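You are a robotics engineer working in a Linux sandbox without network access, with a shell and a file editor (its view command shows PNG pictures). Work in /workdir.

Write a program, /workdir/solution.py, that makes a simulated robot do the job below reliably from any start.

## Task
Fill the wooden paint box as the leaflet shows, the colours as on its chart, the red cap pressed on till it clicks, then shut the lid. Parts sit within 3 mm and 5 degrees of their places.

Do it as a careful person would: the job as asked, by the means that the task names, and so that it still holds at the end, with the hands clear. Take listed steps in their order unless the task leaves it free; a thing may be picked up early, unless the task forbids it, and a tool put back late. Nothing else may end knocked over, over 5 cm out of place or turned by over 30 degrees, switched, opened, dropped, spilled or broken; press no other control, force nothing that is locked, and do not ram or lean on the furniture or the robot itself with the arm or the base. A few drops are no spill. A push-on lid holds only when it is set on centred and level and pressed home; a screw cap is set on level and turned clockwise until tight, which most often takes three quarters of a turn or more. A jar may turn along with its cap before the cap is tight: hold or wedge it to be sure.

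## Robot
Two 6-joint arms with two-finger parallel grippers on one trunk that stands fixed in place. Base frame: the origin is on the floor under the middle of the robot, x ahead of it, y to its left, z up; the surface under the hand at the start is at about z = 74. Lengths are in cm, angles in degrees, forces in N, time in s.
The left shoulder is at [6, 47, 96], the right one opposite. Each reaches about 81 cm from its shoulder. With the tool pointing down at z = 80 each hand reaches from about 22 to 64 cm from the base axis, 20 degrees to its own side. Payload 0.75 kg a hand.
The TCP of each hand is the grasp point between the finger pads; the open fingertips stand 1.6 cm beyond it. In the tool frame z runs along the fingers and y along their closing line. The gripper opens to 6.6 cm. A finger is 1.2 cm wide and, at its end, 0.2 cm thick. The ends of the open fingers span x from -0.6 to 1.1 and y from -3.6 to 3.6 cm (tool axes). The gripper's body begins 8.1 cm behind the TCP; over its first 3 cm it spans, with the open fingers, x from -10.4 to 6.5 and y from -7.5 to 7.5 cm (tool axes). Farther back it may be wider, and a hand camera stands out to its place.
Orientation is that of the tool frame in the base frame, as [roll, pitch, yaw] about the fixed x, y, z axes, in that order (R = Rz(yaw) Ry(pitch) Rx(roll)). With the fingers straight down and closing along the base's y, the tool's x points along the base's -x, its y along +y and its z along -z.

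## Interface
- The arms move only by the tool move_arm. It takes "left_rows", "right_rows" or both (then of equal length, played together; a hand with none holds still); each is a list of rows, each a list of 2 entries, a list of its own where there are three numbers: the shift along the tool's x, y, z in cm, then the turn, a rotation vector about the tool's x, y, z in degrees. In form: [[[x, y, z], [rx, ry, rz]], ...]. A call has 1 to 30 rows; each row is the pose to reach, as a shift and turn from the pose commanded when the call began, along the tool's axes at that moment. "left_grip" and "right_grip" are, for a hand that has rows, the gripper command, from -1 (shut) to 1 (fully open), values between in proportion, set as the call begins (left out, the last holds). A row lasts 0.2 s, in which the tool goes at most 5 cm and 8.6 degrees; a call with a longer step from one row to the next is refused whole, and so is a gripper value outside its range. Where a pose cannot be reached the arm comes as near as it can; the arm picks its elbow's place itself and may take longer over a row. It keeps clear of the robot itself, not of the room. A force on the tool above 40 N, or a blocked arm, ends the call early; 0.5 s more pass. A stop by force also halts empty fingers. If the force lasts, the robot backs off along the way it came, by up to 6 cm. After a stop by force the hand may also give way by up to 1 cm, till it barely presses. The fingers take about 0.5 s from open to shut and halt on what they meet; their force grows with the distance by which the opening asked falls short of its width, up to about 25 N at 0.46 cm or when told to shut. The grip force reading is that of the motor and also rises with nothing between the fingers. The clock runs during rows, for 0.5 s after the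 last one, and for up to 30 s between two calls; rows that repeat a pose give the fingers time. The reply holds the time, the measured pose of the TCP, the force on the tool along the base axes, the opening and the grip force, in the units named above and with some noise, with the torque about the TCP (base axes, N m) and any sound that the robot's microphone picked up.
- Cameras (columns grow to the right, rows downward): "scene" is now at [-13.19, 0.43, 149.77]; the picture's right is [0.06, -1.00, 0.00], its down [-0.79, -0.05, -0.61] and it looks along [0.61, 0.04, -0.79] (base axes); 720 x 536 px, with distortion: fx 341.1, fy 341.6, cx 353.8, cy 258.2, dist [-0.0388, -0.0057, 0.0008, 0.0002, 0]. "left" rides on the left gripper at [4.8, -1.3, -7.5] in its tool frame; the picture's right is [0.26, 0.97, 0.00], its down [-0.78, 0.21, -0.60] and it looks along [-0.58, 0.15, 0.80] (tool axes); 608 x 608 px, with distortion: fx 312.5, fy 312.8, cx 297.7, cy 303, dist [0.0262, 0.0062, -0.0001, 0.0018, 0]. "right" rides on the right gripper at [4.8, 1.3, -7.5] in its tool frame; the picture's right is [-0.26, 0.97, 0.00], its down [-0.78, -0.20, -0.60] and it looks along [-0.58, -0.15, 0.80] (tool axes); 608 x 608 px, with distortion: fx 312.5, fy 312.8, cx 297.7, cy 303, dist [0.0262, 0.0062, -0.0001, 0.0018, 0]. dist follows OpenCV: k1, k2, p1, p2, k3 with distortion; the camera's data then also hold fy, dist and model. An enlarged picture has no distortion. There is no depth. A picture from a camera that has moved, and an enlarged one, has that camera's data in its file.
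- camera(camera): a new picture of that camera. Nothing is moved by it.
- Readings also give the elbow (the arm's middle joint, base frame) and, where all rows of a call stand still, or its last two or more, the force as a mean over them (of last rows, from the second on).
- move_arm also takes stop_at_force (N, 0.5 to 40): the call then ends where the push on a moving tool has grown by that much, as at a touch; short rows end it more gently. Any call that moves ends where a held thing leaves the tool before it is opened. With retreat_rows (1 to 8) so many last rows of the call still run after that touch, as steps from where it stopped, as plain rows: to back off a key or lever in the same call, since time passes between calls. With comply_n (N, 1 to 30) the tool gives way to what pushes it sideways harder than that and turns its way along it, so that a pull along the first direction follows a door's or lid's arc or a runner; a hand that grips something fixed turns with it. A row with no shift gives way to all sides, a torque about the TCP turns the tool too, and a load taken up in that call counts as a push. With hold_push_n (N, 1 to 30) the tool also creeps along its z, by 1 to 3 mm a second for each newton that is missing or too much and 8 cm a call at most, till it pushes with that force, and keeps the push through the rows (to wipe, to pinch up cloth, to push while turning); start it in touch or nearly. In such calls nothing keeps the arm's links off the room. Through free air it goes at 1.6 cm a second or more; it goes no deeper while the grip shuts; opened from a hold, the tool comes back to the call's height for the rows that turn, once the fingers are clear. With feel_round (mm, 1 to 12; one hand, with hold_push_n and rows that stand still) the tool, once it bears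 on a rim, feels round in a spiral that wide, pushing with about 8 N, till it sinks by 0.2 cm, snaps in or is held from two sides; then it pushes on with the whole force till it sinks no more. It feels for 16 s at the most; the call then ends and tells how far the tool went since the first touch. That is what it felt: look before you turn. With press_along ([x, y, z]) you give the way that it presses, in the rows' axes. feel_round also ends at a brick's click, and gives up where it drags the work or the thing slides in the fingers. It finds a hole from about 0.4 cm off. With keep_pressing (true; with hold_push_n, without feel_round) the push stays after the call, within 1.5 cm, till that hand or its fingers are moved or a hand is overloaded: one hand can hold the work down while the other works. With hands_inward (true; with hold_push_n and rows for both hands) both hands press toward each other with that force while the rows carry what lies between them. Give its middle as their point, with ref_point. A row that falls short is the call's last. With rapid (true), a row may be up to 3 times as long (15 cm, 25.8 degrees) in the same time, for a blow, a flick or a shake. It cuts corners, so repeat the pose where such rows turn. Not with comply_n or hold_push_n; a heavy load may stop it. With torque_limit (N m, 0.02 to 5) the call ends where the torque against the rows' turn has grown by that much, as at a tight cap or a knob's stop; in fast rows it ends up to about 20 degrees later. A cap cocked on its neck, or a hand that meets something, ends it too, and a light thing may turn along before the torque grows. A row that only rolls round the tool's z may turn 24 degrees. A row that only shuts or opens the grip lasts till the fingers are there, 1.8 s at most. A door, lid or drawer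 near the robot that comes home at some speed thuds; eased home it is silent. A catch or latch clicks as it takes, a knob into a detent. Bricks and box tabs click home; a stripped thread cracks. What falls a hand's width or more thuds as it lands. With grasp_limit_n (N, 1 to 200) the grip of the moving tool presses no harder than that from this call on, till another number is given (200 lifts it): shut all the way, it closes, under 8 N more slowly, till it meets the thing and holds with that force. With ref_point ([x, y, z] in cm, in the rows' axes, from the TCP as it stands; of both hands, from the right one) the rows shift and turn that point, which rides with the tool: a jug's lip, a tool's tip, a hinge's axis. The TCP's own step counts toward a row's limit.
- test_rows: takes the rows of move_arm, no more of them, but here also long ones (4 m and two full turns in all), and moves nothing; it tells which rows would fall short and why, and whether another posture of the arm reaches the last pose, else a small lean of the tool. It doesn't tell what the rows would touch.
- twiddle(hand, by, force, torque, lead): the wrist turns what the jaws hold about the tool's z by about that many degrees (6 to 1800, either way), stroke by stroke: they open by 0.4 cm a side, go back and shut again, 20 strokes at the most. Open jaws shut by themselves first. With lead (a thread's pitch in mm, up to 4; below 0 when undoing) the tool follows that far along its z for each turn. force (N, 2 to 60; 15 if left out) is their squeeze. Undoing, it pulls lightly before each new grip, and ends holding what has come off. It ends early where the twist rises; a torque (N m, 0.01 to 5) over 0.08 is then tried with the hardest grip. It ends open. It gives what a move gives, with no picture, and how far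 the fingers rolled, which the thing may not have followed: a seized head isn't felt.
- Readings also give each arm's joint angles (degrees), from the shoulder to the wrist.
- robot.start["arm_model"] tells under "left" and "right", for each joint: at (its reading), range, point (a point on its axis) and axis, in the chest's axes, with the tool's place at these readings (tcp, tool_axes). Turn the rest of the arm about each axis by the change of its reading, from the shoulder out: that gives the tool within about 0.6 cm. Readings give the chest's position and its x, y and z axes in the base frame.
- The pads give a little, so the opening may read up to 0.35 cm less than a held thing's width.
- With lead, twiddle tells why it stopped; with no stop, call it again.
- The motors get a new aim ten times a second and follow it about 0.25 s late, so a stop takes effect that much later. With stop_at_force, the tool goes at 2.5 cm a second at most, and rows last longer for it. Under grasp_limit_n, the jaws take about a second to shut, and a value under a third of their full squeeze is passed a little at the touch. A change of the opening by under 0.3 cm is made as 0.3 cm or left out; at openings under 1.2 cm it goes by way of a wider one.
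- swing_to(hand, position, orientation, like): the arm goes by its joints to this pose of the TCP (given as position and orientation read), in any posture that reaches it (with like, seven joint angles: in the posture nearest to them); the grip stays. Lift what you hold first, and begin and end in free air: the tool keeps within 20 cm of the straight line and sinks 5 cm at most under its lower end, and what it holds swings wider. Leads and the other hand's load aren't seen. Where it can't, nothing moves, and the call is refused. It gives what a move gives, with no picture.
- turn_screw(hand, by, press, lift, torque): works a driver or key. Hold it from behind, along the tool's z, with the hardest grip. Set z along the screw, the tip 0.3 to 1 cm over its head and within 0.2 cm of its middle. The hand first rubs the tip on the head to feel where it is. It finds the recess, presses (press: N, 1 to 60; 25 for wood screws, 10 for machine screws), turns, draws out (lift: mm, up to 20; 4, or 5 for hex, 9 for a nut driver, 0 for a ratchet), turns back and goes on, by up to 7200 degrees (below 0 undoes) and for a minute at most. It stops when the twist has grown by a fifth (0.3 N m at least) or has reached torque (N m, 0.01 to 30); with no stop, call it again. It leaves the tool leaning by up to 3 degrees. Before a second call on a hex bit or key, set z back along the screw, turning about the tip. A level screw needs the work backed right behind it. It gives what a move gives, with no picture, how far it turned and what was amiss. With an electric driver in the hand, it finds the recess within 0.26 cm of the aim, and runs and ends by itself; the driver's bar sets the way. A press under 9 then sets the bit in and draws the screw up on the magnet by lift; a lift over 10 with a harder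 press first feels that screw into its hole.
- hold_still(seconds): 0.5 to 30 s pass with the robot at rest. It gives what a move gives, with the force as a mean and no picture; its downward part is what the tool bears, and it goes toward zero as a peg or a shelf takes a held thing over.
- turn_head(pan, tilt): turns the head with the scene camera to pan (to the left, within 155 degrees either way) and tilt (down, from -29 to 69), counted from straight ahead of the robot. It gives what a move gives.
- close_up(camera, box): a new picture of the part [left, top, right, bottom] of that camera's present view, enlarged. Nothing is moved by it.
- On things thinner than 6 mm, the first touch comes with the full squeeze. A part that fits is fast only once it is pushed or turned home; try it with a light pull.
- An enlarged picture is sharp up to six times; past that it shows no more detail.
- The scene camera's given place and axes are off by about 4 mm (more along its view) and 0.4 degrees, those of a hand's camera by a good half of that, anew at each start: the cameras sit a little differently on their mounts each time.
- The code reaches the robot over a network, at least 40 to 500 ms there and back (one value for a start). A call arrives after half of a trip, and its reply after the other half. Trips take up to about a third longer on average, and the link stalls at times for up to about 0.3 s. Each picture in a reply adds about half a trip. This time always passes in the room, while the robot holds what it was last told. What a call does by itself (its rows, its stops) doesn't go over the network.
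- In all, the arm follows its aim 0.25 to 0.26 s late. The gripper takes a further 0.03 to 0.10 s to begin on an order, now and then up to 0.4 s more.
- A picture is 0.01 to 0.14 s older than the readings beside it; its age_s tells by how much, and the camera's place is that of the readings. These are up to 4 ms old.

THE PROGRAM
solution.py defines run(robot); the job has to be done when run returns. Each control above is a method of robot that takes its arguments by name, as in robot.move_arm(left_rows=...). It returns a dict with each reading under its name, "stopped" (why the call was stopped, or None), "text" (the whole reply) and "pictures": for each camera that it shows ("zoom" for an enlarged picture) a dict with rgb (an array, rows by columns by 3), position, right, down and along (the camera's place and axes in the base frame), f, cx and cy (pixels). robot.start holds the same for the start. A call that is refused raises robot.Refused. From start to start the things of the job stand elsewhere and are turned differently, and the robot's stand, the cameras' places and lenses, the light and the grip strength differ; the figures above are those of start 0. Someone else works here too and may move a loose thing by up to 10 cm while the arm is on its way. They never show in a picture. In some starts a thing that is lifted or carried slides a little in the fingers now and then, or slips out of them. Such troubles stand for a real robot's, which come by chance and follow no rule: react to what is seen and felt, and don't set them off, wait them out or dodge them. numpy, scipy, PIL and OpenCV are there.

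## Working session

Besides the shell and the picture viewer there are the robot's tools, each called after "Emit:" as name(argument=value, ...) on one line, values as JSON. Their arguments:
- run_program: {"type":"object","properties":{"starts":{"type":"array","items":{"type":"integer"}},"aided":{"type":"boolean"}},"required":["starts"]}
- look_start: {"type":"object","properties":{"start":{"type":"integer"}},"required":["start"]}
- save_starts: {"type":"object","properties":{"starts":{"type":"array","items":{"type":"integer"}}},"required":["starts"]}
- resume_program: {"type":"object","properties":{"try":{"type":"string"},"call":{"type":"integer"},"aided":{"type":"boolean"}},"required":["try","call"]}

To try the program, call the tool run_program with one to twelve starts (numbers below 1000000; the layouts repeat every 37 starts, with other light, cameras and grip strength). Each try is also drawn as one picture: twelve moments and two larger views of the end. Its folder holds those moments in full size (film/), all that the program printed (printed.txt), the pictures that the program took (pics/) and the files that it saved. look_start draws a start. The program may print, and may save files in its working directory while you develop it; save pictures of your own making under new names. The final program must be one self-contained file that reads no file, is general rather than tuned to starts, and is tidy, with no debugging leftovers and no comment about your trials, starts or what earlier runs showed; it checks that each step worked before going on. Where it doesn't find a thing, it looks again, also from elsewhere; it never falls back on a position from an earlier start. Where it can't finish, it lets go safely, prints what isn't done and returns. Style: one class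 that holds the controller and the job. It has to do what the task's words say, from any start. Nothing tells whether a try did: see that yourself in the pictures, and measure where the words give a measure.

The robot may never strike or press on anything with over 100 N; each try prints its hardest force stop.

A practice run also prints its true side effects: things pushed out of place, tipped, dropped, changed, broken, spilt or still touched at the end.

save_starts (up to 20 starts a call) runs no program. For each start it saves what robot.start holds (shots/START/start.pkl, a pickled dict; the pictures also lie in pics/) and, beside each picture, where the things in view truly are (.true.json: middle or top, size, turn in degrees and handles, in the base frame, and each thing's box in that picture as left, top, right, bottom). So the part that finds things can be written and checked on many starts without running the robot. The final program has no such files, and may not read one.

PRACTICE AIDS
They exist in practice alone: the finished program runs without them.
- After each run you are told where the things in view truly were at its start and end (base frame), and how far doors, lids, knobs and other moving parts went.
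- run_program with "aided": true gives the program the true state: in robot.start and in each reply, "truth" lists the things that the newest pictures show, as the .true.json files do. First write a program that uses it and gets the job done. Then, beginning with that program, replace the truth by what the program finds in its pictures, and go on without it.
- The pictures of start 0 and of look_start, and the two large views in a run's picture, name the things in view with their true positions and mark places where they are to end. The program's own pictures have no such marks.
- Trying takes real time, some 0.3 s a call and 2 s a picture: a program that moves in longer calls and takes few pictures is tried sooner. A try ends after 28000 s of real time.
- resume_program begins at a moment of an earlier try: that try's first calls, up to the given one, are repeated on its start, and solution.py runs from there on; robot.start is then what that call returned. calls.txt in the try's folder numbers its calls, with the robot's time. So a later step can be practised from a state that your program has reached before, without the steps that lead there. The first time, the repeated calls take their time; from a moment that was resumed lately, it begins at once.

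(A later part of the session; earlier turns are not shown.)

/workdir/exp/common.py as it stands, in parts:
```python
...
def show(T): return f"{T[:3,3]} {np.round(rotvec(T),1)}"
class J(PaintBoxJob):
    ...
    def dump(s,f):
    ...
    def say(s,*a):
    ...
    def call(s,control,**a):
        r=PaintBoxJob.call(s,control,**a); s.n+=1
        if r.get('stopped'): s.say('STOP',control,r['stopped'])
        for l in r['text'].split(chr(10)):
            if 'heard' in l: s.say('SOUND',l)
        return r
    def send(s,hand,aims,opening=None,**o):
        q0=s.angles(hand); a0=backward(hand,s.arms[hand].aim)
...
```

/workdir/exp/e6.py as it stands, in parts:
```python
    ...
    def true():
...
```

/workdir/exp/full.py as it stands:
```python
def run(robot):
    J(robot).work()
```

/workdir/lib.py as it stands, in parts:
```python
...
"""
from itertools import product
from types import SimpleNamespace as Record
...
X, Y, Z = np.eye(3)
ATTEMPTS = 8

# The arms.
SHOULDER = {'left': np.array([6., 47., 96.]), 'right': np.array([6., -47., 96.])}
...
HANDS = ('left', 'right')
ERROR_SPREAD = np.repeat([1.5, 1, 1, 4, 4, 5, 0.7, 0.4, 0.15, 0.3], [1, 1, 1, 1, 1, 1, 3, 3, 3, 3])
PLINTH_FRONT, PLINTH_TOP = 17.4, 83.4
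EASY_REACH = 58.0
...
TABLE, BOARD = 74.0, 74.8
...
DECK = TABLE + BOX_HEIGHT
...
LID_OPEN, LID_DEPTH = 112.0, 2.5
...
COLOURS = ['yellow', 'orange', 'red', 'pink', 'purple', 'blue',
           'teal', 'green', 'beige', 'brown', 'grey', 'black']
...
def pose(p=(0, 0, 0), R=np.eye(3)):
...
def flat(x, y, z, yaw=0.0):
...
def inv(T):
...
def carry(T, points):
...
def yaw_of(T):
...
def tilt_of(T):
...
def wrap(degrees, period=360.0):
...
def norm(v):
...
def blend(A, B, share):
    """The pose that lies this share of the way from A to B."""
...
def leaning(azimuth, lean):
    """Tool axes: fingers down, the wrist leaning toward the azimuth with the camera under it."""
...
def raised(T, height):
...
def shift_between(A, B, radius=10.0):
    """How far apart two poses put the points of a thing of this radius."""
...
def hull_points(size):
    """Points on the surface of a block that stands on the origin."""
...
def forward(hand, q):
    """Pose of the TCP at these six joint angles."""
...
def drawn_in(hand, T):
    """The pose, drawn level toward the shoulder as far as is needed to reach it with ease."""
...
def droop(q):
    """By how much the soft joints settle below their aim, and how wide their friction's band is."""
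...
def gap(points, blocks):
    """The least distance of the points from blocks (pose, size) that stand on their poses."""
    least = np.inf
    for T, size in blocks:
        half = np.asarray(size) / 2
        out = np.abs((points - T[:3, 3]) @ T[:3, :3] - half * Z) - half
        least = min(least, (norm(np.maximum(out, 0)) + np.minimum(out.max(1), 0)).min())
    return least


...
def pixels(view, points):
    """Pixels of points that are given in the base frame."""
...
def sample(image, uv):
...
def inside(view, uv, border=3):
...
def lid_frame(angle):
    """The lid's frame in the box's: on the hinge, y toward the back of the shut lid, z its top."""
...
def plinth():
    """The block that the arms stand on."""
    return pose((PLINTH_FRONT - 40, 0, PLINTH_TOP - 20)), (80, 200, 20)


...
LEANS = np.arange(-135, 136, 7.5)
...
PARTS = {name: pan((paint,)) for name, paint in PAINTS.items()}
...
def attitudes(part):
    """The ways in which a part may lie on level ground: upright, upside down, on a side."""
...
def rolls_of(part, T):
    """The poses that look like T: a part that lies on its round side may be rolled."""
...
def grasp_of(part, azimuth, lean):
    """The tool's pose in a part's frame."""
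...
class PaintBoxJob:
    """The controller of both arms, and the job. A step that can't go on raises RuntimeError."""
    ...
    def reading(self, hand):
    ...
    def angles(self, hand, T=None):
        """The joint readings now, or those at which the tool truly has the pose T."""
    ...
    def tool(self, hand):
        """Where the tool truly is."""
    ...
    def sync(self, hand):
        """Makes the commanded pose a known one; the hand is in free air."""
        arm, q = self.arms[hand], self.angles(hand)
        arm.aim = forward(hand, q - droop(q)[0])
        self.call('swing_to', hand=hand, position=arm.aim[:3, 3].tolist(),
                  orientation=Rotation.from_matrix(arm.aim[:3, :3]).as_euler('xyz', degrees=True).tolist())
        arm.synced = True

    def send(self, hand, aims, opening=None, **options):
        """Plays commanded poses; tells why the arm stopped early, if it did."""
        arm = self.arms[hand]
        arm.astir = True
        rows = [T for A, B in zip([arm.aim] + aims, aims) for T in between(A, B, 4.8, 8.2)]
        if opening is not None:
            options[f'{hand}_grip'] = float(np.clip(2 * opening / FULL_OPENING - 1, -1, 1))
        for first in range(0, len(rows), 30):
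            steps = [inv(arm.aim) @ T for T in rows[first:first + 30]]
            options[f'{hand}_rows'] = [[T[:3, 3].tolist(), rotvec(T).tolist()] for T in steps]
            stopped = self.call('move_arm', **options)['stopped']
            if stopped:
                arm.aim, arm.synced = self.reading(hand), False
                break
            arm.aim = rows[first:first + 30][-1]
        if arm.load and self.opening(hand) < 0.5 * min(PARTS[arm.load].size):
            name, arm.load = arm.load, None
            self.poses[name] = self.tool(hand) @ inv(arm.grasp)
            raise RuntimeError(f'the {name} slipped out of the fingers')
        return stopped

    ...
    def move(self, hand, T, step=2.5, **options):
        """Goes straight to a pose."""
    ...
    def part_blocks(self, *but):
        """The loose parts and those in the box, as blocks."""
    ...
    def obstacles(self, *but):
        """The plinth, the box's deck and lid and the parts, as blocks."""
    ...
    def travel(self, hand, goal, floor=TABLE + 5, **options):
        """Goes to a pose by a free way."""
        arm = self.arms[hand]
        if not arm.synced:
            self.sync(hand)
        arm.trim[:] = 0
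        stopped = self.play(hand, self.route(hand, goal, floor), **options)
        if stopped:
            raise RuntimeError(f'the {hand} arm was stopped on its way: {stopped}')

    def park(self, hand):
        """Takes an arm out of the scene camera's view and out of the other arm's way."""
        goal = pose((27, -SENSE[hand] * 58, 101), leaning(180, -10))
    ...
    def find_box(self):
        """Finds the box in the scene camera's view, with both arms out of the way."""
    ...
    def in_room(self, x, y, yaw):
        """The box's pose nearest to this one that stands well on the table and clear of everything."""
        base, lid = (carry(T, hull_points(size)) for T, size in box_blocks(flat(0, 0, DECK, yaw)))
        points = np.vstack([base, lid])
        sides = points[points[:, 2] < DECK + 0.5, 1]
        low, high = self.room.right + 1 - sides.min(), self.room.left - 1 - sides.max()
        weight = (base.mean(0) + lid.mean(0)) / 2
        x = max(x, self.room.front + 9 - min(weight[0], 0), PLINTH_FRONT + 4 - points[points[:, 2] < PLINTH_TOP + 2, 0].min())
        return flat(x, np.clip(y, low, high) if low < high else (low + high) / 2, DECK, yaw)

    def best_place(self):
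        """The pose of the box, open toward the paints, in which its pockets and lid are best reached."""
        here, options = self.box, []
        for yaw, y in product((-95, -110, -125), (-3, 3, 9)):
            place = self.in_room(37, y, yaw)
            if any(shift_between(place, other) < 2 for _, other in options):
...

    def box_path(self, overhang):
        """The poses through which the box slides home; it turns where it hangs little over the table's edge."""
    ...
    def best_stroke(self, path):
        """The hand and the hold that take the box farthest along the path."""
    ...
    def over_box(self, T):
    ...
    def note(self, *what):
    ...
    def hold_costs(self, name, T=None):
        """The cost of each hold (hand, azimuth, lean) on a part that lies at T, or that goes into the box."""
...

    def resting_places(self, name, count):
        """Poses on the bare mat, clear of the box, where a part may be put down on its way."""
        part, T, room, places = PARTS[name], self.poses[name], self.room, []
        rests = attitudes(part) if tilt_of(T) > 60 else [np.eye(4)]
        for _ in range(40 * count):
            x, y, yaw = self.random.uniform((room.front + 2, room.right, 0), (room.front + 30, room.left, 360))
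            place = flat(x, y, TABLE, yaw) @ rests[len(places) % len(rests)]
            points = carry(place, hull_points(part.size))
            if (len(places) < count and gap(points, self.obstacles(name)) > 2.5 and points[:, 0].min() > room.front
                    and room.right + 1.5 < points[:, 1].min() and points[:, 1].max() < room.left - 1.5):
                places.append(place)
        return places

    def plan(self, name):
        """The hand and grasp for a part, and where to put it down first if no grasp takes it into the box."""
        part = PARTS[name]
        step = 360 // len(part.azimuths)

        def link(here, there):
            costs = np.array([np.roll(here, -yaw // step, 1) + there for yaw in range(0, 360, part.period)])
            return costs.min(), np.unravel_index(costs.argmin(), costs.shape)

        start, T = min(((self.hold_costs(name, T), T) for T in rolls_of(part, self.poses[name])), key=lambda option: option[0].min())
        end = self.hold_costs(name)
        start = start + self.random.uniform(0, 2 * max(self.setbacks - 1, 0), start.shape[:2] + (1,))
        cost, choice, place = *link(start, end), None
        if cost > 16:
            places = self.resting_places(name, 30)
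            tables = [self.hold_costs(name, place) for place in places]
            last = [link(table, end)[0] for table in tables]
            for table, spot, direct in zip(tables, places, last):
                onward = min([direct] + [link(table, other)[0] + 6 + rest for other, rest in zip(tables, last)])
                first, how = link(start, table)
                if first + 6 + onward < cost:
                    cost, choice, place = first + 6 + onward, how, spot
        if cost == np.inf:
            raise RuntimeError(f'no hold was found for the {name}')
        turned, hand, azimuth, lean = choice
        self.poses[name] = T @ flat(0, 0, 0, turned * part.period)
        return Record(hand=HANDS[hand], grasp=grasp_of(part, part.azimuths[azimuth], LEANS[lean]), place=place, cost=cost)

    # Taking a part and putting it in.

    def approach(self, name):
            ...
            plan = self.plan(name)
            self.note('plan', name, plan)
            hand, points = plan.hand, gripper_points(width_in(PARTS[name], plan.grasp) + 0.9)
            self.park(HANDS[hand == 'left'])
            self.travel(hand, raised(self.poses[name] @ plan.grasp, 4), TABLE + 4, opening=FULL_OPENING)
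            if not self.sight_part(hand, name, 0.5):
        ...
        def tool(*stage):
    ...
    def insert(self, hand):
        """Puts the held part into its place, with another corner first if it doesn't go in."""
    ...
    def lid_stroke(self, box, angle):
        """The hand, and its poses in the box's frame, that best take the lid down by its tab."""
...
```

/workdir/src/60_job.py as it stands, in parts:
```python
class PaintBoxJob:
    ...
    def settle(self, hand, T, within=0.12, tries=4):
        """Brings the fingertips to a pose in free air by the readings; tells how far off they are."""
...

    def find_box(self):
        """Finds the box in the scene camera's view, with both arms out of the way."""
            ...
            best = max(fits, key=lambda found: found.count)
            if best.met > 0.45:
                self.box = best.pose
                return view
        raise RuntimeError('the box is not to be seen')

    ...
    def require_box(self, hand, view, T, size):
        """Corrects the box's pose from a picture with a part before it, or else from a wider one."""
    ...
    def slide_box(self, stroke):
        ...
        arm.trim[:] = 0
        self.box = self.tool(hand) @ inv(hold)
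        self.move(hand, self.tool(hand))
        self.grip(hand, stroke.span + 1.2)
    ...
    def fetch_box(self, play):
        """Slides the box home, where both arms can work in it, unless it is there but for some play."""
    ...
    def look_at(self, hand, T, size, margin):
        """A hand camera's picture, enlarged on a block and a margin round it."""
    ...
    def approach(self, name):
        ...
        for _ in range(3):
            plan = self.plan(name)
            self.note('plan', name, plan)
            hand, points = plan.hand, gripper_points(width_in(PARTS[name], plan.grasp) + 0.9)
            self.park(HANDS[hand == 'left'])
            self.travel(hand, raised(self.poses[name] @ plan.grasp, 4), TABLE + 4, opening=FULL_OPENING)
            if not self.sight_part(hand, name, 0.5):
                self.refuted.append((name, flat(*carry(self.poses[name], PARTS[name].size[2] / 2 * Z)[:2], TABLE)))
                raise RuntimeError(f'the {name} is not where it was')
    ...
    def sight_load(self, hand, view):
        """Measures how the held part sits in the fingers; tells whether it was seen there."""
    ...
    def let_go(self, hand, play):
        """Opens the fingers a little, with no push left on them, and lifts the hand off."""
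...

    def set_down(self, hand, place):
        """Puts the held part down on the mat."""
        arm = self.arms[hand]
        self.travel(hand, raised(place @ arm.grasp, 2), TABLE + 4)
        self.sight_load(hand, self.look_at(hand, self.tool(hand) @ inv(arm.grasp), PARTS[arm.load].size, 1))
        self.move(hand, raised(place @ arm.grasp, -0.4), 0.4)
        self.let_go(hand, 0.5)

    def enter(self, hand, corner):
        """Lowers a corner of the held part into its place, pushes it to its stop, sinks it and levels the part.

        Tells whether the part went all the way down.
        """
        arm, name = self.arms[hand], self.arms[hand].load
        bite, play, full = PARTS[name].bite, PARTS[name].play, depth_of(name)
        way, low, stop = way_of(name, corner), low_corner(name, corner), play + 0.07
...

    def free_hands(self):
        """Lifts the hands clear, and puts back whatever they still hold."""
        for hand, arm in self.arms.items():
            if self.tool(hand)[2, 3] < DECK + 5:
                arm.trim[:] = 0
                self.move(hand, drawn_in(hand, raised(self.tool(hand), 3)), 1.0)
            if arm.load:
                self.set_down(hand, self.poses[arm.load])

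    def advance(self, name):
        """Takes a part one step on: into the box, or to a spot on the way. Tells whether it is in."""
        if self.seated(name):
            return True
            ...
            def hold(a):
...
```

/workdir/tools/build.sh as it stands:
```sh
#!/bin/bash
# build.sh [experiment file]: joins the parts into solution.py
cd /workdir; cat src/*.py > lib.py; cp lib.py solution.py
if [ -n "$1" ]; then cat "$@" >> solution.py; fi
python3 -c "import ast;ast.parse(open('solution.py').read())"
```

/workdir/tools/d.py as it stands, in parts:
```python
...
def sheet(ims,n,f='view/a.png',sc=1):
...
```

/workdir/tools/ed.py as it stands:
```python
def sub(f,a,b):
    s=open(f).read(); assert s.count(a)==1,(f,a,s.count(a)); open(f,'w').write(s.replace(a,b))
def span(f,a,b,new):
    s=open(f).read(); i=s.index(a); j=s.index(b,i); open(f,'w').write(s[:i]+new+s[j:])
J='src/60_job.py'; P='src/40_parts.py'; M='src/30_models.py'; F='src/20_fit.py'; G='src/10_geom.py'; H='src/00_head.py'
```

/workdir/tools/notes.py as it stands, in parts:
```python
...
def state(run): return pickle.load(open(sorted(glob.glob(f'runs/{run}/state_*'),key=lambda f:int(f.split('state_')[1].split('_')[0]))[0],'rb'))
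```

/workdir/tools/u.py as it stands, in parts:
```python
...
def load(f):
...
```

```bash
cd /workdir && cat > exp/e20.py <<'E'
def run(robot):
    j=J(robot); j.find_box()
    out=open('probe.txt','w')
    hand='left'; arm=j.arms[hand]
    def rep(what):
        out.write(f"== {what}: stopped {j.state['stopped']} keys {[k for k in j.state if not k.startswith(('left','right'))]}\n aim-read {show(inv(arm.aim)@j.reading(hand))}\n")
        out.write('\n'.join(l for l in j.state['text'].split('\n') if not l.startswith(('left_','right_','chest','head')))[:900]+'\n')
    home=pose((38,25,95),leaning(180,10))
    for what,goal in (('plinth',pose((21,25,80),leaning(180,25))),('far',pose((75,0,95),leaning(180,10))),('joint',pose((38,25,95),leaning(180,-60)))):
        j.travel(hand,home,opening=6.6); j.sync(hand); rep('home')
        if what=='plinth': j.move(hand,pose((34,25,82),leaning(180,25)))
        j.move(hand,goal); rep(what)
        j.send(hand,[arm.aim]*3); rep('still')
        j.move(hand,blend(j.tool(hand),home,.5)); rep('back')
        q=j.angles(hand); arm.aim=forward(hand,q-droop(q)[0])
        j.call('swing_to',hand=hand,position=arm.aim[:3,3].tolist(),orientation=Rotation.from_matrix(arm.aim[:3,:3]).as_euler('xyz',degrees=True).tolist(),like=list(j.state[hand+'_joint angles']))
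        rep('swing')
E
tools/build.sh exp/common.py exp/e20.py
```

```text
(no output)
```

Emit:
run_program(starts=[36])

```text
start 36: the program ran to its end; ended at 42 s after 24 calls; force stops 0; side effects: none; picture: runs/032_start36/film.png
truly, at the start (base frame, cm): wooden paint box middle [44.7, -13.2, 74.8], turned -89.0 degrees; yellow paint pan middle [41.1, 9.6, 75.2], turned -94.0 degrees; orange paint pan middle [66.1, 29.1, 74.8], turned 61.0 degrees; red paint pan middle [54.8, 9.0, 75.2], turned -90.0 degrees; pink paint pan middle [41.3, 15.4, 75.2], turned -95.0 degrees; purple paint pan middle [55.3, 20.6, 75.2], turned -97.0 degrees; blue paint pan middle [63.1, 17.3, 75.2], turned 58.0 degrees; teal paint pan middle [48.2, 15.1, 75.2], turned -90.0 degrees; green paint pan middle [48.0, 9.3, 75.2], turned -92.0 degrees; beige paint pan middle [61.7, 8.7, 75.2], turned -88.0 degrees; brown paint pan middle [48.4, 20.9, 75.2], turned -92.0 degrees; grey paint pan middle [55.1, 14.8, 75.2], turned -86.0 degrees; black paint pan middle [41.5, 21.2, 75.2], turned -96.0 degrees; mixing dish middle [50.0, -35.0, 75.6], turned -90.0 degrees; lifting pad middle [44.9, -52.0, 74.9], turned -42.0 degrees; water pot middle [39.5, -39.7, 75.8], turned -63.0 degrees
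truly, at the end (base frame, cm): wooden paint box middle [44.7, -13.2, 74.8], turned -89.0 degrees; yellow paint pan middle [41.1, 9.6, 75.2], turned -94.0 degrees; orange paint pan middle [66.1, 29.1, 74.8], turned 61.0 degrees; red paint pan middle [54.8, 9.0, 75.2], turned -90.0 degrees; pink paint pan middle [41.3, 15.4, 75.2], turned -95.0 degrees; purple paint pan middle [55.3, 20.6, 75.2], turned -97.0 degrees; blue paint pan middle [63.1, 17.3, 75.2], turned 58.0 degrees; teal paint pan middle [48.2, 15.1, 75.2], turned -90.0 degrees; green paint pan middle [48.0, 9.3, 75.2], turned -92.0 degrees; beige paint pan middle [61.7, 8.7, 75.2], turned -88.0 degrees; brown paint pan middle [48.4, 20.9, 75.2], turned -92.0 degrees; grey paint pan middle [55.1, 14.8, 75.2], turned -86.0 degrees; black paint pan middle [41.5, 21.2, 75.2], turned -96.0 degrees; mixing dish middle [50.0, -35.0, 75.6], turned -90.0 degrees; lifting pad middle [44.9, -52.0, 74.9], turned -42.0 degrees; water pot middle [39.5, -39.7, 75.8], turned -63.0 degrees
```

```bash
cd /workdir && cat runs/032_start36/probe.txt | cut -c1-420 | head -90
```

```text
== home: stopped None keys ['stopped', 'text', 'clock', 'chest position', 'chest axes', 'head pan, tilt', 'pictures', 'arm_model', '2.70 times; it has an f, cx and cy of its own']
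 aim-read [0.36 0.17 0.77] [-0.7  1.   0.1]
clock: 13.6
== plinth: stopped None keys ['stopped', 'text', 'clock', 'chest position', 'chest axes', 'head pan, tilt', 'pictures', 'arm_model', '2.70 times; it has an f, cx and cy of its own']
 aim-read [-1.32  0.15  0.68] [-0.4 -0.   0.5]
clock: 17.3
left hand out of reach, approached as far as the arm can: row 6 (row 6: the arm would meet the robot's body; short by 1.2 cm and 0.0 degrees)
left joints allow a turn about the tool's z of: [0.0, 0.0]
== still: stopped None keys ['stopped', 'text', 'clock', 'chest position', 'chest axes', 'head pan, tilt', 'pictures', 'arm_model', '2.70 times; it has an f, cx and cy of its own']
 aim-read [-1.3   0.17  0.66] [-0.4 -0.   0.5]
clock: 18.5
left joints allow a turn about the tool's z of: [0.0, 0.0]
== back: stopped None keys ['stopped', 'text', 'clock', 'chest position', 'chest axes', 'head pan, tilt', 'pictures', 'arm_model', '2.70 times; it has an f, cx and cy of its own']
 aim-read [-0.22  0.56  1.02] [-1.1  1.2  0.5]
clock: 20.1
left joints allow a turn about the tool's z of: [230.0, -110.0]
== swing: stopped None keys ['stopped', 'text', 'clock', 'chest position', 'chest axes', 'head pan, tilt', 'pictures', 'arm_model', '2.70 times; it has an f, cx and cy of its own']
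 aim-read [0.44 0.29 0.43] [-0.6  0.7  0.3]
clock: 20.9
== home: stopped None keys ['stopped', 'text', 'clock', 'chest position', 'chest axes', 'head pan, tilt', 'pictures', 'arm_model', '2.70 times; it has an f, cx and cy of its own']
 aim-read [0.39 0.2  0.76] [-0.8  1.1  0.1]
clock: 23.5
== far: stopped None keys ['stopped', 'text', 'clock', 'chest position', 'chest axes', 'head pan, tilt', 'pictures', 'arm_model', '2.70 times; it has an f, cx and cy of its own']
 aim-read [0.72 0.03 1.17] [-1.   1.6 -0. ]
clock: 27.8
left joints allow a turn about the tool's z of: [210.0, -140.0]
== still: stopped None keys ['stopped', 'text', 'clock', 'chest position', 'chest axes', 'head pan, tilt', 'pictures', 'arm_model', '2.70 times; it has an f, cx and cy of its own']
 aim-read [0.7  0.03 1.19] [-1.   1.6 -0. ]
clock: 28.9
left joints allow a turn about the tool's z of: [210.0, -140.0]
== back: stopped None keys ['stopped', 'text', 'clock', 'chest position', 'chest axes', 'head pan, tilt', 'pictures', 'arm_model', '2.70 times; it has an f, cx and cy of its own']
 aim-read [0.36 0.18 1.58] [-1.2  1.6 -0.1]
clock: 30.7
left joints allow a turn about the tool's z of: [210.0, -130.0]
== swing: stopped None keys ['stopped', 'text', 'clock', 'chest position', 'chest axes', 'head pan, tilt', 'pictures', 'arm_model', '2.70 times; it has an f, cx and cy of its own']
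 aim-read [0.63 0.28 1.29] [-1.1  1.4  0.3]
clock: 31.6
== home: stopped None keys ['stopped', 'text', 'clock', 'chest position', 'chest axes', 'head pan, tilt', 'pictures', 'arm_model', '2.70 times; it has an f, cx and cy of its own']
 aim-read [0.37 0.16 0.76] [-0.7  0.9  0.1]
clock: 34.2
== joint: stopped None keys ['stopped', 'text', 'clock', 'chest position', 'chest axes', 'head pan, tilt', 'pictures', 'arm_model', '2.70 times; it has an f, cx and cy of its own']
 aim-read [-0.47  0.08  0.7 ] [-0.3 -2.2 -0.5]
clock: 37.4
left joints allow a turn about the tool's z of: [200.0, -140.0]
== still: stopped None keys ['stopped', 'text', 'clock', 'chest position', 'chest axes', 'head pan, tilt', 'pictures', 'arm_model', '2.70 times; it has an f, cx and cy of its own']
 aim-read [-0.47  0.09  0.66] [-0.5 -2.  -0.4]
clock: 38.6
left joints allow a turn about the tool's z of: [200.0, -140.0]
== back: stopped None keys ['stopped', 'text', 'clock', 'chest position', 'chest axes', 'head pan, tilt', 'pictures', 'arm_model', '2.70 times; it has an f, cx and cy of its own']
 aim-read [-0.34  0.12  1.14] [-0.5 -1.1 -0.2]
clock: 40.8
left joints allow a turn about the tool's z of: [200.0, -140.0]
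== swing: stopped None keys ['stopped', 'text', 'clock', 'chest position', 'chest axes', 'head pan, tilt', 'pictures', 'arm_model', '2.70 times; it has an f, cx and cy of its own']
 aim-read [-0.09  0.17  0.96] [-0.7  1.2 -0.4]
clock: 41.6
```

```bash
cd /workdir && cp -r src /tmp/src_bak_032 && python3 - <<'E'
import sys; sys.path.insert(0,'tools')
from ed import *
sub(H,"PLINTH_FRONT, PLINTH_TOP = 17.4, 83.4","PLINTH_FRONT, PLINTH_TOP = 19.4, 85.4")
sub(M,'"""The block that the arms stand on."""','"""The block that the arms stand on, with the margin that the robot keeps from it."""')
sub(J,"PLINTH_FRONT + 4 - points[points[:, 2] < PLINTH_TOP + 2, 0].min())","PLINTH_FRONT + 2 - points[points[:, 2] < PLINTH_TOP, 0].min())")
sub(J,"""        self.call('swing_to', hand=hand, position=arm.aim[:3, 3].tolist(),
""","""        self.call('swing_to', hand=hand, position=arm.aim[:3, 3].tolist(), like=list(self.state[f'{hand}_joint angles']),
""")
sub(J,"""            stopped = self.call('move_arm', **options)['stopped']
""","""            stopped = self.call('move_arm', **options)['stopped']
            arm.synced &= 'out of reach' not in self.state['text']
""")
sub(J,"""            raise RuntimeError(f'the {hand} arm was stopped on its way: {stopped}')
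""","""            raise RuntimeError(f'the {hand} arm was stopped on its way: {stopped}')
        if not arm.synced:
            self.sync(hand)
""")
span(J,"    def best_place(self):","    def box_path",'''    def trouble_at(self, place, urgent):
        """How hard the rest of the job, and above all the urgent part, would be with the box at a place."""
        trial = copy(self)
        trial.box, trial.home, trial.poses, trial.placed = place, place, dict(self.poses), list(self.placed)
        ease = trial.lid_stroke(place, LID_OPEN).ease
        trouble = 20 * np.exp(-ease / 5) + 300 * (ease < 0.5) + 0.01 * abs(wrap(yaw_of(place) - yaw_of(self.box)))
        for name in sorted((name for name in ORDER if name in self.poses), key=lambda name: name != urgent):
            trouble += min(trial.plan(name).cost, 25) ** 2 / (2 if name == urgent else 15)
            trial.placed.append(name)
            del trial.poses[name]
        self.note('goal', 'box', place[:2, 3].round(1), round(yaw_of(place)), round(ease, 1), round(trouble, 1))
        return trouble

    def best_place(self, urgent=None):
        """The pose of the box, open toward the paints, in which the parts, the pockets and the lid are best reached."""
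        places = []
        for yaw, y in product((-95, -110, -125), np.linspace(self.room.right, self.room.left, 3)):
            place = self.in_room(37, y, yaw)
            places += [place] * all(shift_between(place, other) > 2 for other in places)
        return min(places, key=lambda place: self.trouble_at(place, urgent))

''')
span(J,"    def resting_places(self","    # Taking a part and putting it in.",'''    def resting_places(self, name, count):
        """Poses where a part may be put down on its way: astride the brush's slot, and some on the bare mat."""
        part, room, shape = PARTS[name], self.room, hull_points(PARTS[name].size)
        rests = attitudes(part) if tilt_of(self.poses[name]) > 60 else [np.eye(4)]
        on_deck = [self.box @ flat(x, -5.3, 0) @ rest for x, rest in product((-10, 0), rests)
                   if np.ptp(carry(rest, shape)[:, 1]) > 3]
        on_mat = []
        for _ in range(40 * count):
            x, y, yaw = self.random.uniform((room.front + 2, room.right, 0), (room.front + 30, room.left, 360))
            place = flat(x, y, TABLE, yaw) @ rests[len(on_mat) % len(rests)]
            points = carry(place, shape)
            if (len(on_mat) < count and gap(points, self.obstacles(name)) > 2.5 and points[:, 0].min() > room.front
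                    and room.right + 1.5 < points[:, 1].min() and points[:, 1].max() < room.left - 1.5):
                on_mat.append(place)
        return on_mat + [place for place in on_deck if gap(carry(place, shape), self.part_blocks(name)) > 0.3]

    def plan(self, name):
        """The hand and grasp for a part, and where to put it down first if no grasp takes it well into the box."""
        part = PARTS[name]
        step = 360 // len(part.azimuths)

        def link(here, there):
            costs = np.array([np.roll(here, -yaw // step, 1) + there for yaw in range(0, 360, part.period)])
            return costs.min(), np.unravel_index(costs.argmin(), costs.shape)

        start, T = min(((self.hold_costs(name, T), T) for T in rolls_of(part, self.poses[name])), key=lambda option: option[0].min())
        end = 1.3 * self.hold_costs(name)
        start = start + self.random.uniform(0, 2 * max(self.setbacks - 1, 0), start.shape[:2] + (1,))
        cost, choice, place = *link(start, end), None
        for count, bearable in ((0, 4), (30, 12)):
            if cost > start.min() + bearable:
                places = self.resting_places(name, count)
                tables = [self.hold_costs(name, place) for place in places]
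                last = [link(table, end)[0] for table in tables]
                for table, spot, direct in zip(tables, places, last):
                    onward = min([direct] + [link(table, other)[0] + DETOUR + rest for other, rest in zip(tables, last)])
                    first, how = link(start, table)
                    if first + DETOUR + onward < cost:
                        cost, choice, place = first + DETOUR + onward, how, spot
        turned, hand, azimuth, lean = choice
        self.poses[name] = T @ flat(0, 0, 0, turned * part.period)
        return Record(hand=HANDS[hand], grasp=grasp_of(part, part.azimuths[azimuth], LEANS[lean]), place=place, cost=cost)

''')
sub(H,"ATTEMPTS = 8\n","ATTEMPTS = 8\nDETOUR = 3.0\n")
sub(H,"from itertools","from copy import copy\nfrom itertools")
sub(J,"""            self.note('plan', name, plan)
""","""            self.note('plan', name, plan)
            if plan.cost == np.inf:
                raise RuntimeError(f'no hold was found for the {name}')
""")
E
tools/build.sh
cat > tools/lay.py <<'E'
"""plans whole jobs on all layouts from the truth"""
from d import *
from multiprocessing import Pool
def job(s):
    class R: start=pickle.load(open(f'shots/{s}/start.pkl','rb'))
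    j=PaintBoxJob(R()); tr={}
    for f in glob.glob(f'shots/{s}/pics/*.true.json'):
        for t in json.load(open(f))['things']: tr[t['name']]=t
    b=tr['wooden paint box']; j.box=flat(*b['centre'][:2],DECK,b['yaw'])
    for k,t in tr.items():
        n=[n for n in ORDER if n in k.split()]
        if n and 'box' not in k: j.poses[n[0]]=flat(*t['centre'][:2],t['centre'][2]-PARTS[n[0]].size[2]/2,t['yaw'])
    P=np.array([j.poses[n][:2,3] for n in COLOURS if n in j.poses])
    known={9:(25.3,5.6),34:(25.7,5.7),36:(34.5,5.6),33:(40,17.2),12:(36,16.5),8:(25.7,17.3),2:(30.7,17.7),22:(30.7,12.4),23:(24.7,12.7),3:(29.7,27.3)}
    est=json.load(open('tools/rooms.json'))[str(s)] if os.path.exists('tools/rooms.json') else None
    f,l=known.get(s) or est
    j.room=Record(front=f,left=l,right=l-35)
    for a in j.arms.values(): a.errors[0]=1e-6
    return j
def one(s):
    j=job(s); t=time.time(); goals=[]
    j.note=lambda k,*a: goals.append(a[1:]) if k=='goal' else None
    j.home=j.best_place(); t=time.time()-t; strokes=[]
    for attempt in range(8):
        off=inv(j.home)@j.box
        if max(norm(off[:2,3]),abs(yaw_of(off))/4)<1.5+.2*attempt: break
        try: st=j.best_stroke(j.box_path(2.5+.7*attempt)); j.box=st.path[-1]; strokes.append(st.hand[0]+str(len(st.path)))
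        except RuntimeError: strokes.append('X')
    out=[]
    for n in ORDER:
        if n in j.poses:
            txt=''
            for _ in range(4):
                p=j.plan(n); txt+=f'{p.hand[0]}{p.cost:.0f}'
                if p.place is None or p.cost==np.inf: break
                j.poses[n]=p.place; txt+='D' if j.over_box(p.place) else 'M'
            if p.cost>6 or len(txt)>3: out.append(n+':'+txt)
            del j.poses[n]
        j.placed.append(n)
    return f"{s:2d} f{j.room.front:.0f} l{j.room.left:.0f} {t:.0f}s {j.home[:2,3].round(0)} {yaw_of(j.home):.0f} lid {j.lid_stroke(j.box,LID_OPEN).ease:.0f} {' '.join(strokes)} | {' '.join(out)}"+(''.join('\n      '+str(g) for g in goals) if os.environ.get('V') else '')
if __name__=='__main__':
    cv2.setNumThreads(1)
    with Pool(2) as p:
        for r in p.imap(one,[int(a) for a in sys.argv[1:]] or range(37)): print(r,flush=True)
E
export OMP_NUM_THREADS=1 OPENBLAS_NUM_THREADS=1; time V=1 python3 tools/lay.py 9 34 36 33
```

```text
 9 f25 l6 76s [ 37. -11.] -125 lid 11 r38 | orange:l6Dr1 red:l6Dr1 pink:l5Dr1 purple:l6Dr1 blue:l5Dr1 beige:l7 brown:l6Dr2 grey:l6Dr0 black:l7Dr2
      (array([ 37. , -14.1]), -95, 0, np.float64(336.2))
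      (array([ 37. , -11.9]), -95, 0, np.float64(334.5))
      (array([37. , -9.5]), -95, 0, np.float64(333.6))
      (array([ 37. , -12.2]), -110, 0, np.float64(338.2))
      (array([ 37. , -11.5]), -125, np.float64(11.0), np.float64(28.0))
34 f26 l6 76s [ 37. -11.] -125 lid 11 r9 | orange:l5Dr1 red:l5Dr1 pink:l5Dr1 purple:l5Dr1 blue:l5Dr1 beige:l6 brown:l6Dr2 grey:l6Dr2 black:l6Dr2
      (array([ 37., -14.]), -95, 0, np.float64(333.3))
      (array([ 37. , -11.8]), -95, 0, np.float64(331.6))
      (array([37. , -9.4]), -95, 0, np.float64(330.9))
      (array([ 37. , -12.1]), -110, 0, np.float64(335.1))
      (array([ 37. , -11.4]), -125, np.float64(11.0), np.float64(23.7))
36 f34 l6 61s [ 44. -14.] -95 lid 23 r4 | yellow:l8 orange:l9Dr2 red:l8Dr1 pink:l6Dr1 purple:l6Dr1 blue:l8Dr1 beige:l13Dr1 brown:l6Dr1 grey:l7Dr1 black:l6Dr1
      (array([ 43.5, -14.1]), -95, np.float64(22.7), np.float64(45.2))
      (array([ 43.5, -11.9]), -95, np.float64(22.7), np.float64(71.1))
      (array([43.5, -9.5]), -95, np.float64(21.9), np.float64(71.4))
      (array([ 43.5, -12.2]), -110, np.float64(22.7), np.float64(51.8))
      (array([ 43.5, -11.5]), -125, np.float64(19.0), np.float64(57.8))
33 f40 l17 49s [49. -1.] -110 lid 2 l22 l13 | orange:l10 red:l8 pink:l10 purple:l11Dr6 blue:l9Dr4 beige:l8 grey:l7 black:l8 dish:r6
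      (array([49. , -2.5]), -95, np.float64(5.5), np.float64(73.9))
      (array([49. , -0.3]), -95, 0, np.float64(418.8))
      (array([49. ,  2.1]), -95, np.float64(7.0), np.float64(130.6))
      (array([49. , -0.6]), -110, np.float64(2.4), np.float64(64.0))
      (array([49. ,  0.1]), -125, np.float64(5.4), np.float64(101.6))
real	2m55.735s
user	5m24.894s
sys	0m0.229s
```

```bash
cd /workdir && python3 - <<'E'
import sys,json,glob; sys.path.insert(0,'tools')
from ed import *
import numpy as np
R={}
for s in range(37):
    tr={}
    for f in glob.glob(f'shots/{s}/pics/*.true.json'):
        for t in json.load(open(f))['things']: tr[t['name']]=t
    P=np.array([t['centre'] for k,t in tr.items() if 'paint pan' in k and t['centre'][2]>75.1 and abs((t['yaw']+90+90)%180-90)<8])
    R[s]=(max(P[:,0].min()-6.8,25),P[:,1].min()-3.4)
print({k:tuple(round(x) for x in v) for k,v in R.items()})
json.dump(R,open('tools/rooms.json','w'))
sub(J,"self.in_room(37, y, yaw)","self.in_room(39.5, y, yaw)")
E
tools/build.sh; export OMP_NUM_THREADS=1 OPENBLAS_NUM_THREADS=1; python3 - <<'E'
import sys; sys.path.insert(0,'tools')
from lay import *
import cProfile,pstats
j=job(36); j.box=j.home=j.in_room(39.5,-20,-95)
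cProfile.run('j.trouble_at(j.box,None)','/tmp/p'); pstats.Stats('/tmp/p').sort_stats('cumtime').print_stats(18)
E
```

```text
{0: (25, 18), 1: (30, 11), 2: (30, 18), 3: (30, 28), 4: (25, 18), 5: (38, 17), 6: (28, 21), 7: (30, 18), 8: (25, 18), 9: (26, 6), 10: (30, 18), 11: (30, 13), 12: (36, 17), 13: (35, 12), 14: (25, 23), 15: (25, 11), 16: (35, 18), 17: (31, 18), 18: (25, 23), 19: (25, 12), 20: (36, 16), 21: (31, 17), 22: (28, 13), 23: (25, 13), 24: (36, 16), 25: (35, 13), 26: (30, 23), 27: (35, 18), 28: (37, 22), 29: (35, 23), 30: (31, 26), 31: (25, 23), 32: (35, 13), 33: (38, 17), 34: (25, 6), 35: (25, 23), 36: (34, 5)}
Thu Dec 24 05:32:20 2026    /tmp/p

         10499664 function calls (10471875 primitive calls) in 16.129 seconds

   Ordered by: cumulative time
   List reduced from 169 to 18 due to restriction <18>

   ncalls  tottime  percall  cumtime  percall filename:lineno(function)
        1    0.000    0.000   16.129   16.129 {built-in method builtins.exec}
        1    0.000    0.000   16.129   16.129 <string>:1(<module>)
        1    0.000    0.000   16.129   16.129 /workdir/lib.py:1250(trouble_at)
       15    0.001    0.000   15.911    1.061 /workdir/lib.py:1540(plan)
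       52    0.063    0.001   15.894    0.306 /workdir/lib.py:1496(hold_costs)
     4896    0.085    0.000   12.178    0.002 /workdir/lib.py:1475(strain)
      743    0.051    0.000   10.762    0.014 /workdir/lib.py:1512(corners)
    17601    4.554    0.000   10.637    0.001 /workdir/lib.py:229(gap)
  1075468    4.046    0.000    4.046    0.000 {method 'reduce' of 'numpy.ufunc' objects}
   339837    0.251    0.000    2.713    0.000 /workdir/lib.py:92(norm)
   335889    0.125    0.000    2.597    0.000 {method 'max' of 'numpy.ndarray' objects}
377408/349619    0.065    0.000    1.621    0.000 {built-in method builtins.min}
       30    0.000    0.000    1.560    0.052 /workdir/lib.py:1549(<genexpr>)
     2668    0.162    0.000    1.448    0.001 /workdir/lib.py:585(gripper_points)
    15424    0.009    0.000    1.434    0.000 /workdir/lib.py:917(angles)
    15424    0.084    0.000    1.425    0.000 /workdir/lib.py:220(true_angles)
```

```bash
cd /workdir && python3 - <<'E'
import sys; sys.path.insert(0,'tools')
from ed import *
s=open(G).read(); i=s.index("    least = np.inf\n    for T, size in blocks")
open(G,'w').write(s[:i]+'''    if not blocks:
        return np.inf
    poses, sizes = (np.array(column, float) for column in zip(*blocks))
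    local = poses[:, :3, :3].transpose(0, 2, 1) @ (points.T - poses[:, :3, 3:])
    out = np.abs(local - (sizes / 2 * Z)[..., None]) - sizes[..., None] / 2
    return (np.sqrt(np.square(np.maximum(out, 0)).sum(1)) + np.minimum(out.max(1), 0)).min()
''')
E
tools/build.sh; export OMP_NUM_THREADS=1 OPENBLAS_NUM_THREADS=1; (time timeout 570 python3 tools/lay.py) 2>&1 | cut -c1-200
```

```text
 0 f25 l18 22s [40.  3.] -95 lid 13 l35 | 
 1 f30 l11 24s [40. -4.] -95 lid 13 r19 | purple:l5Dr1 blue:l6Dr1
 2 f31 l18 24s [40.  3.] -95 lid 14 l8 | 
 3 f30 l27 28s [40.  8.] -95 lid 13 l24 | dish:r6 brush:r6
 4 f25 l18 31s [40.  3.] -95 lid 13 l15 | 
 5 f38 l17 26s [47. -1.] -110 lid 5 r25 r8 | orange:l7 red:l7 pink:l9 purple:l11Dr4 blue:l8Dr3 beige:l8 grey:l6 black:l7
 6 f28 l21 27s [40.  3.] -95 lid 13 l21 | 
 7 f30 l18 26s [40.  3.] -95 lid 13 l37 | 
 8 f26 l17 26s [40.  2.] -95 lid 13 l39 | 
 9 f25 l6 29s [ 40. -10.] -95 lid 13 r32 | orange:l6Dr2 red:l6Dr1 pink:l5Dr1 purple:l6Dr1 blue:l5Dr1 grey:l5Dr1 black:l5Dr1
10 f30 l18 27s [40.  3.] -95 lid 13 l32 l8 | 
11 f30 l13 30s [40. -2.] -95 lid 13 r36 r5 | blue:l6Dr1
12 f36 l16 24s [45.  1.] -95 lid 12 l17 l12 | blue:l8Dr4 beige:l10
13 f35 l12 28s [44. -3.] -95 lid 15 r12 | orange:l10 red:l6 pink:l7 purple:l7Dr2 blue:l7Dr2 beige:l10
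14 f25 l23 28s [40.  5.] -110 lid 15 l43 | 
15 f25 l11 31s [40. -4.] -95 lid 13 r29 | purple:l5Dr1 blue:l5Dr1
16 f35 l18 25s [44.  3.] -95 lid 14 r25 l8 | blue:l8 beige:l6 dish:r6
17 f31 l18 27s [40.  2.] -95 lid 16 r14 | 
18 f25 l23 26s [40.  5.] -110 lid 15 l4 | 
19 f25 l12 29s [40. -3.] -95 lid 13 r7 | blue:l5Dr1
20 f36 l16 25s [45. -2.] -110 lid 11 l30 | orange:l7 red:l7 pink:l8Dr4 purple:l6Dr2 blue:l6Dr2 beige:l7
21 f31 l17 24s [40.  2.] -95 lid 16 l29 | 
22 f31 l12 26s [40. -3.] -95 lid 14 r29 r15 | blue:l5Dr1
23 f25 l13 27s [40. -2.] -95 lid 13 r13 | blue:l5Dr1
24 f36 l16 22s [45. -2.] -110 lid 10 r10 | orange:l6 red:l7 pink:l7 purple:l7Dr2 blue:l6Dr2 beige:l6
25 f35 l13 24s [44. -5.] -110 lid 16 r20 | orange:l8 red:l9 pink:l7Dr2 purple:l7Dr2 blue:l7Dr1 beige:l8 grey:l6Dr1 black:l6Dr1
26 f30 l23 25s [40.  5.] -110 lid 15 l29 | 
27 f35 l18 21s [44.  3.] -95 lid 14 l26 | blue:l8 beige:l6
28 f37 l22 21s [46.  4.] -110 lid 15 l25 | blue:l7
29 f35 l23 23s [44.  5.] -110 lid 17 l31 l5 | blue:l6
30 f31 l26 26s [40.  6.] -95 lid 13 l32 | 
31 f25 l23 26s [40.  3.] -95 lid 13 l22 | 
32 f35 l13 26s [44. -5.] -110 lid 16 r22 | orange:l8 red:l9 pink:l7Dr2 purple:l7Dr2 blue:l7Dr1 beige:l8 grey:l6Dr1 black:l6Dr1
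33 f40 l17 26s [49. -1.] -110 lid 2 l22 l13 | orange:l10 red:l8 pink:l10 purple:l11Dr6 blue:l9Dr4 beige:l8 grey:l7 black:l8 dish:r6
34 f26 l6 32s [40. -9.] -95 lid 13 r4 | orange:l6Dr2 red:l5Dr2 pink:l5Dr1 purple:l5Dr1 blue:l5Dr1 grey:l5Dr1 black:l5Dr1

real	9m30.013s
user	0m0.329s
sys	0m0.055s
```

```bash
cd /workdir && python3 - <<'E'
import sys; sys.path.insert(0,'tools')
from lay import *
ims=[]
for s in range(37):
    j=job(s); best=None
    L=j.box@lid_frame(LID_OPEN)
    for c,v in j.lenses.items():
        eye=carry(inv(L),v.pose[:3,3])
        xs,ys=np.meshgrid(np.arange(-14,14,.14),np.arange(-15.5,.5,.14))
        P=carry(L,np.stack([xs,ys,0*xs+2.0],-1)); uv=pixels(v,P)
        q=-(eye-[0,-7,0])[2]/norm(eye-[0,-7,0])*inside(v,uv).mean()*(1 if c=='scene' else .6)
        if best is None or q>best[0]: best=q,sample(v.image,uv)
    im=best[1].clip(0,255).astype(np.uint8).copy(); cv2.putText(im,str(s),(2,12),0,.45,(255,0,255),1)
    ims.append(im)
sheet(ims,6)
E
```

```text
(no output)
```

View /workdir/view/a.png

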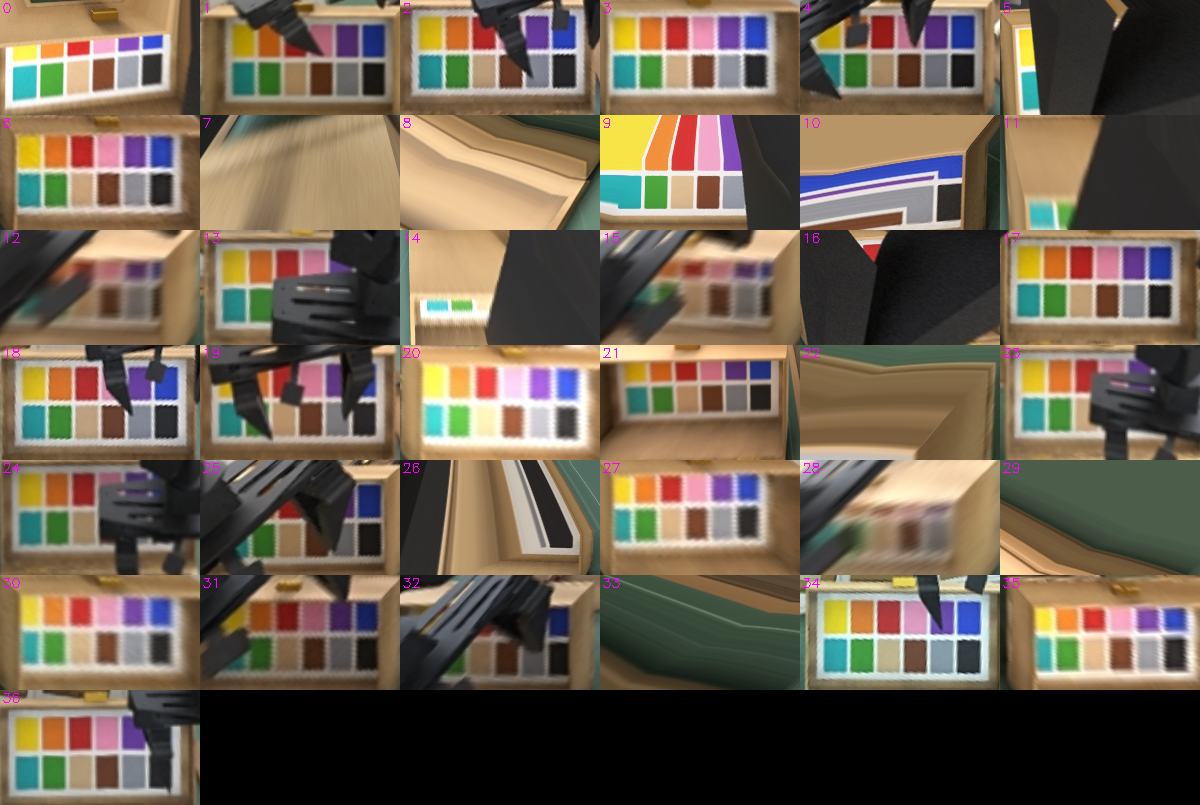

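```bash
cd /workdir && python3 - <<'E'
import sys; sys.path.insert(0,'tools')
from ed import *
span(J,"    def set_down(self","    def enter(self",'''    def set_down(self, hand, place):
        """Puts the held part down on the table or on the box."""
        arm, box = self.arms[hand], self.box
        size = PARTS[arm.load].size
        self.travel(hand, raised(place @ arm.grasp, 2), TABLE + 4)
        view = self.look_at(hand, place, size, 3.5)
        self.sight_load(hand, view)
        if self.over_box(place):
            self.require_box(hand, view, view.tool @ inv(arm.grasp), size)
            place = self.box @ inv(box) @ place
        self.settle(hand, raised(place @ arm.grasp, 0.6), 0.2, 2)
        self.move(hand, raised(place @ arm.grasp, -0.3), 0.3)
        self.let_go(hand, 0.5)

''')
span(J,"    def free_hands(self","    def advance(self",'''    def free_hands(self):
        """Lifts the hands clear, and puts back whatever they still hold."""
        for hand, arm in self.arms.items():
            if self.tool(hand)[2, 3] < DECK + 5:
                arm.trim[:] = 0
                self.move(hand, drawn_in(hand, raised(self.tool(hand), 3)), 1.0)
        for hand, arm in self.arms.items():
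            if arm.load:
                self.find_box()
                self.set_down(hand, self.poses[arm.load])

''')
sub(J,'''            if best.met > 0.45:
                self.box = best.pose
                return view
''','''            if best.met > 0.45:
                return self.shift_box(best.pose)
''')
sub(J,'''    def find_box(self):''','''    def shift_box(self, box):
        """Notes that the box has a new pose, and with it the loose parts that lie on it."""
        self.poses = {name: box @ inv(self.box) @ T if self.over_box(T) else T for name, T in self.poses.items()}
        self.box = box

    def find_box(self):''')
sub(J,"        self.box = self.tool(hand) @ inv(hold)\n","        self.shift_box(self.tool(hand) @ inv(hold))\n")
sub(J,'''            plan = self.plan(name)
            self.note('plan', name, plan)
''','''            plan = self.plan(name)
            if plan.cost > 20:
                self.home = self.best_place(name)
                self.fetch_box(1.0)
                plan = self.plan(name)
            self.note('plan', name, plan)
''')
sub('exp/common.py',"            if 'heard' in l: s.say('SOUND',l)\n","            if 'heard' in l: s.say('SOUND',l)\n            elif not l.startswith(('left_','right_','chest','head','clock')) and control not in ('camera','close_up') and 'joints allow' not in l and l.strip(): s.say('TEXT',l[:200])\n")
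E
grep -n "find_box()" src/60_job.py | grep "=" ; tools/build.sh exp/common.py exp/full.py
```

```text
(no output)
```

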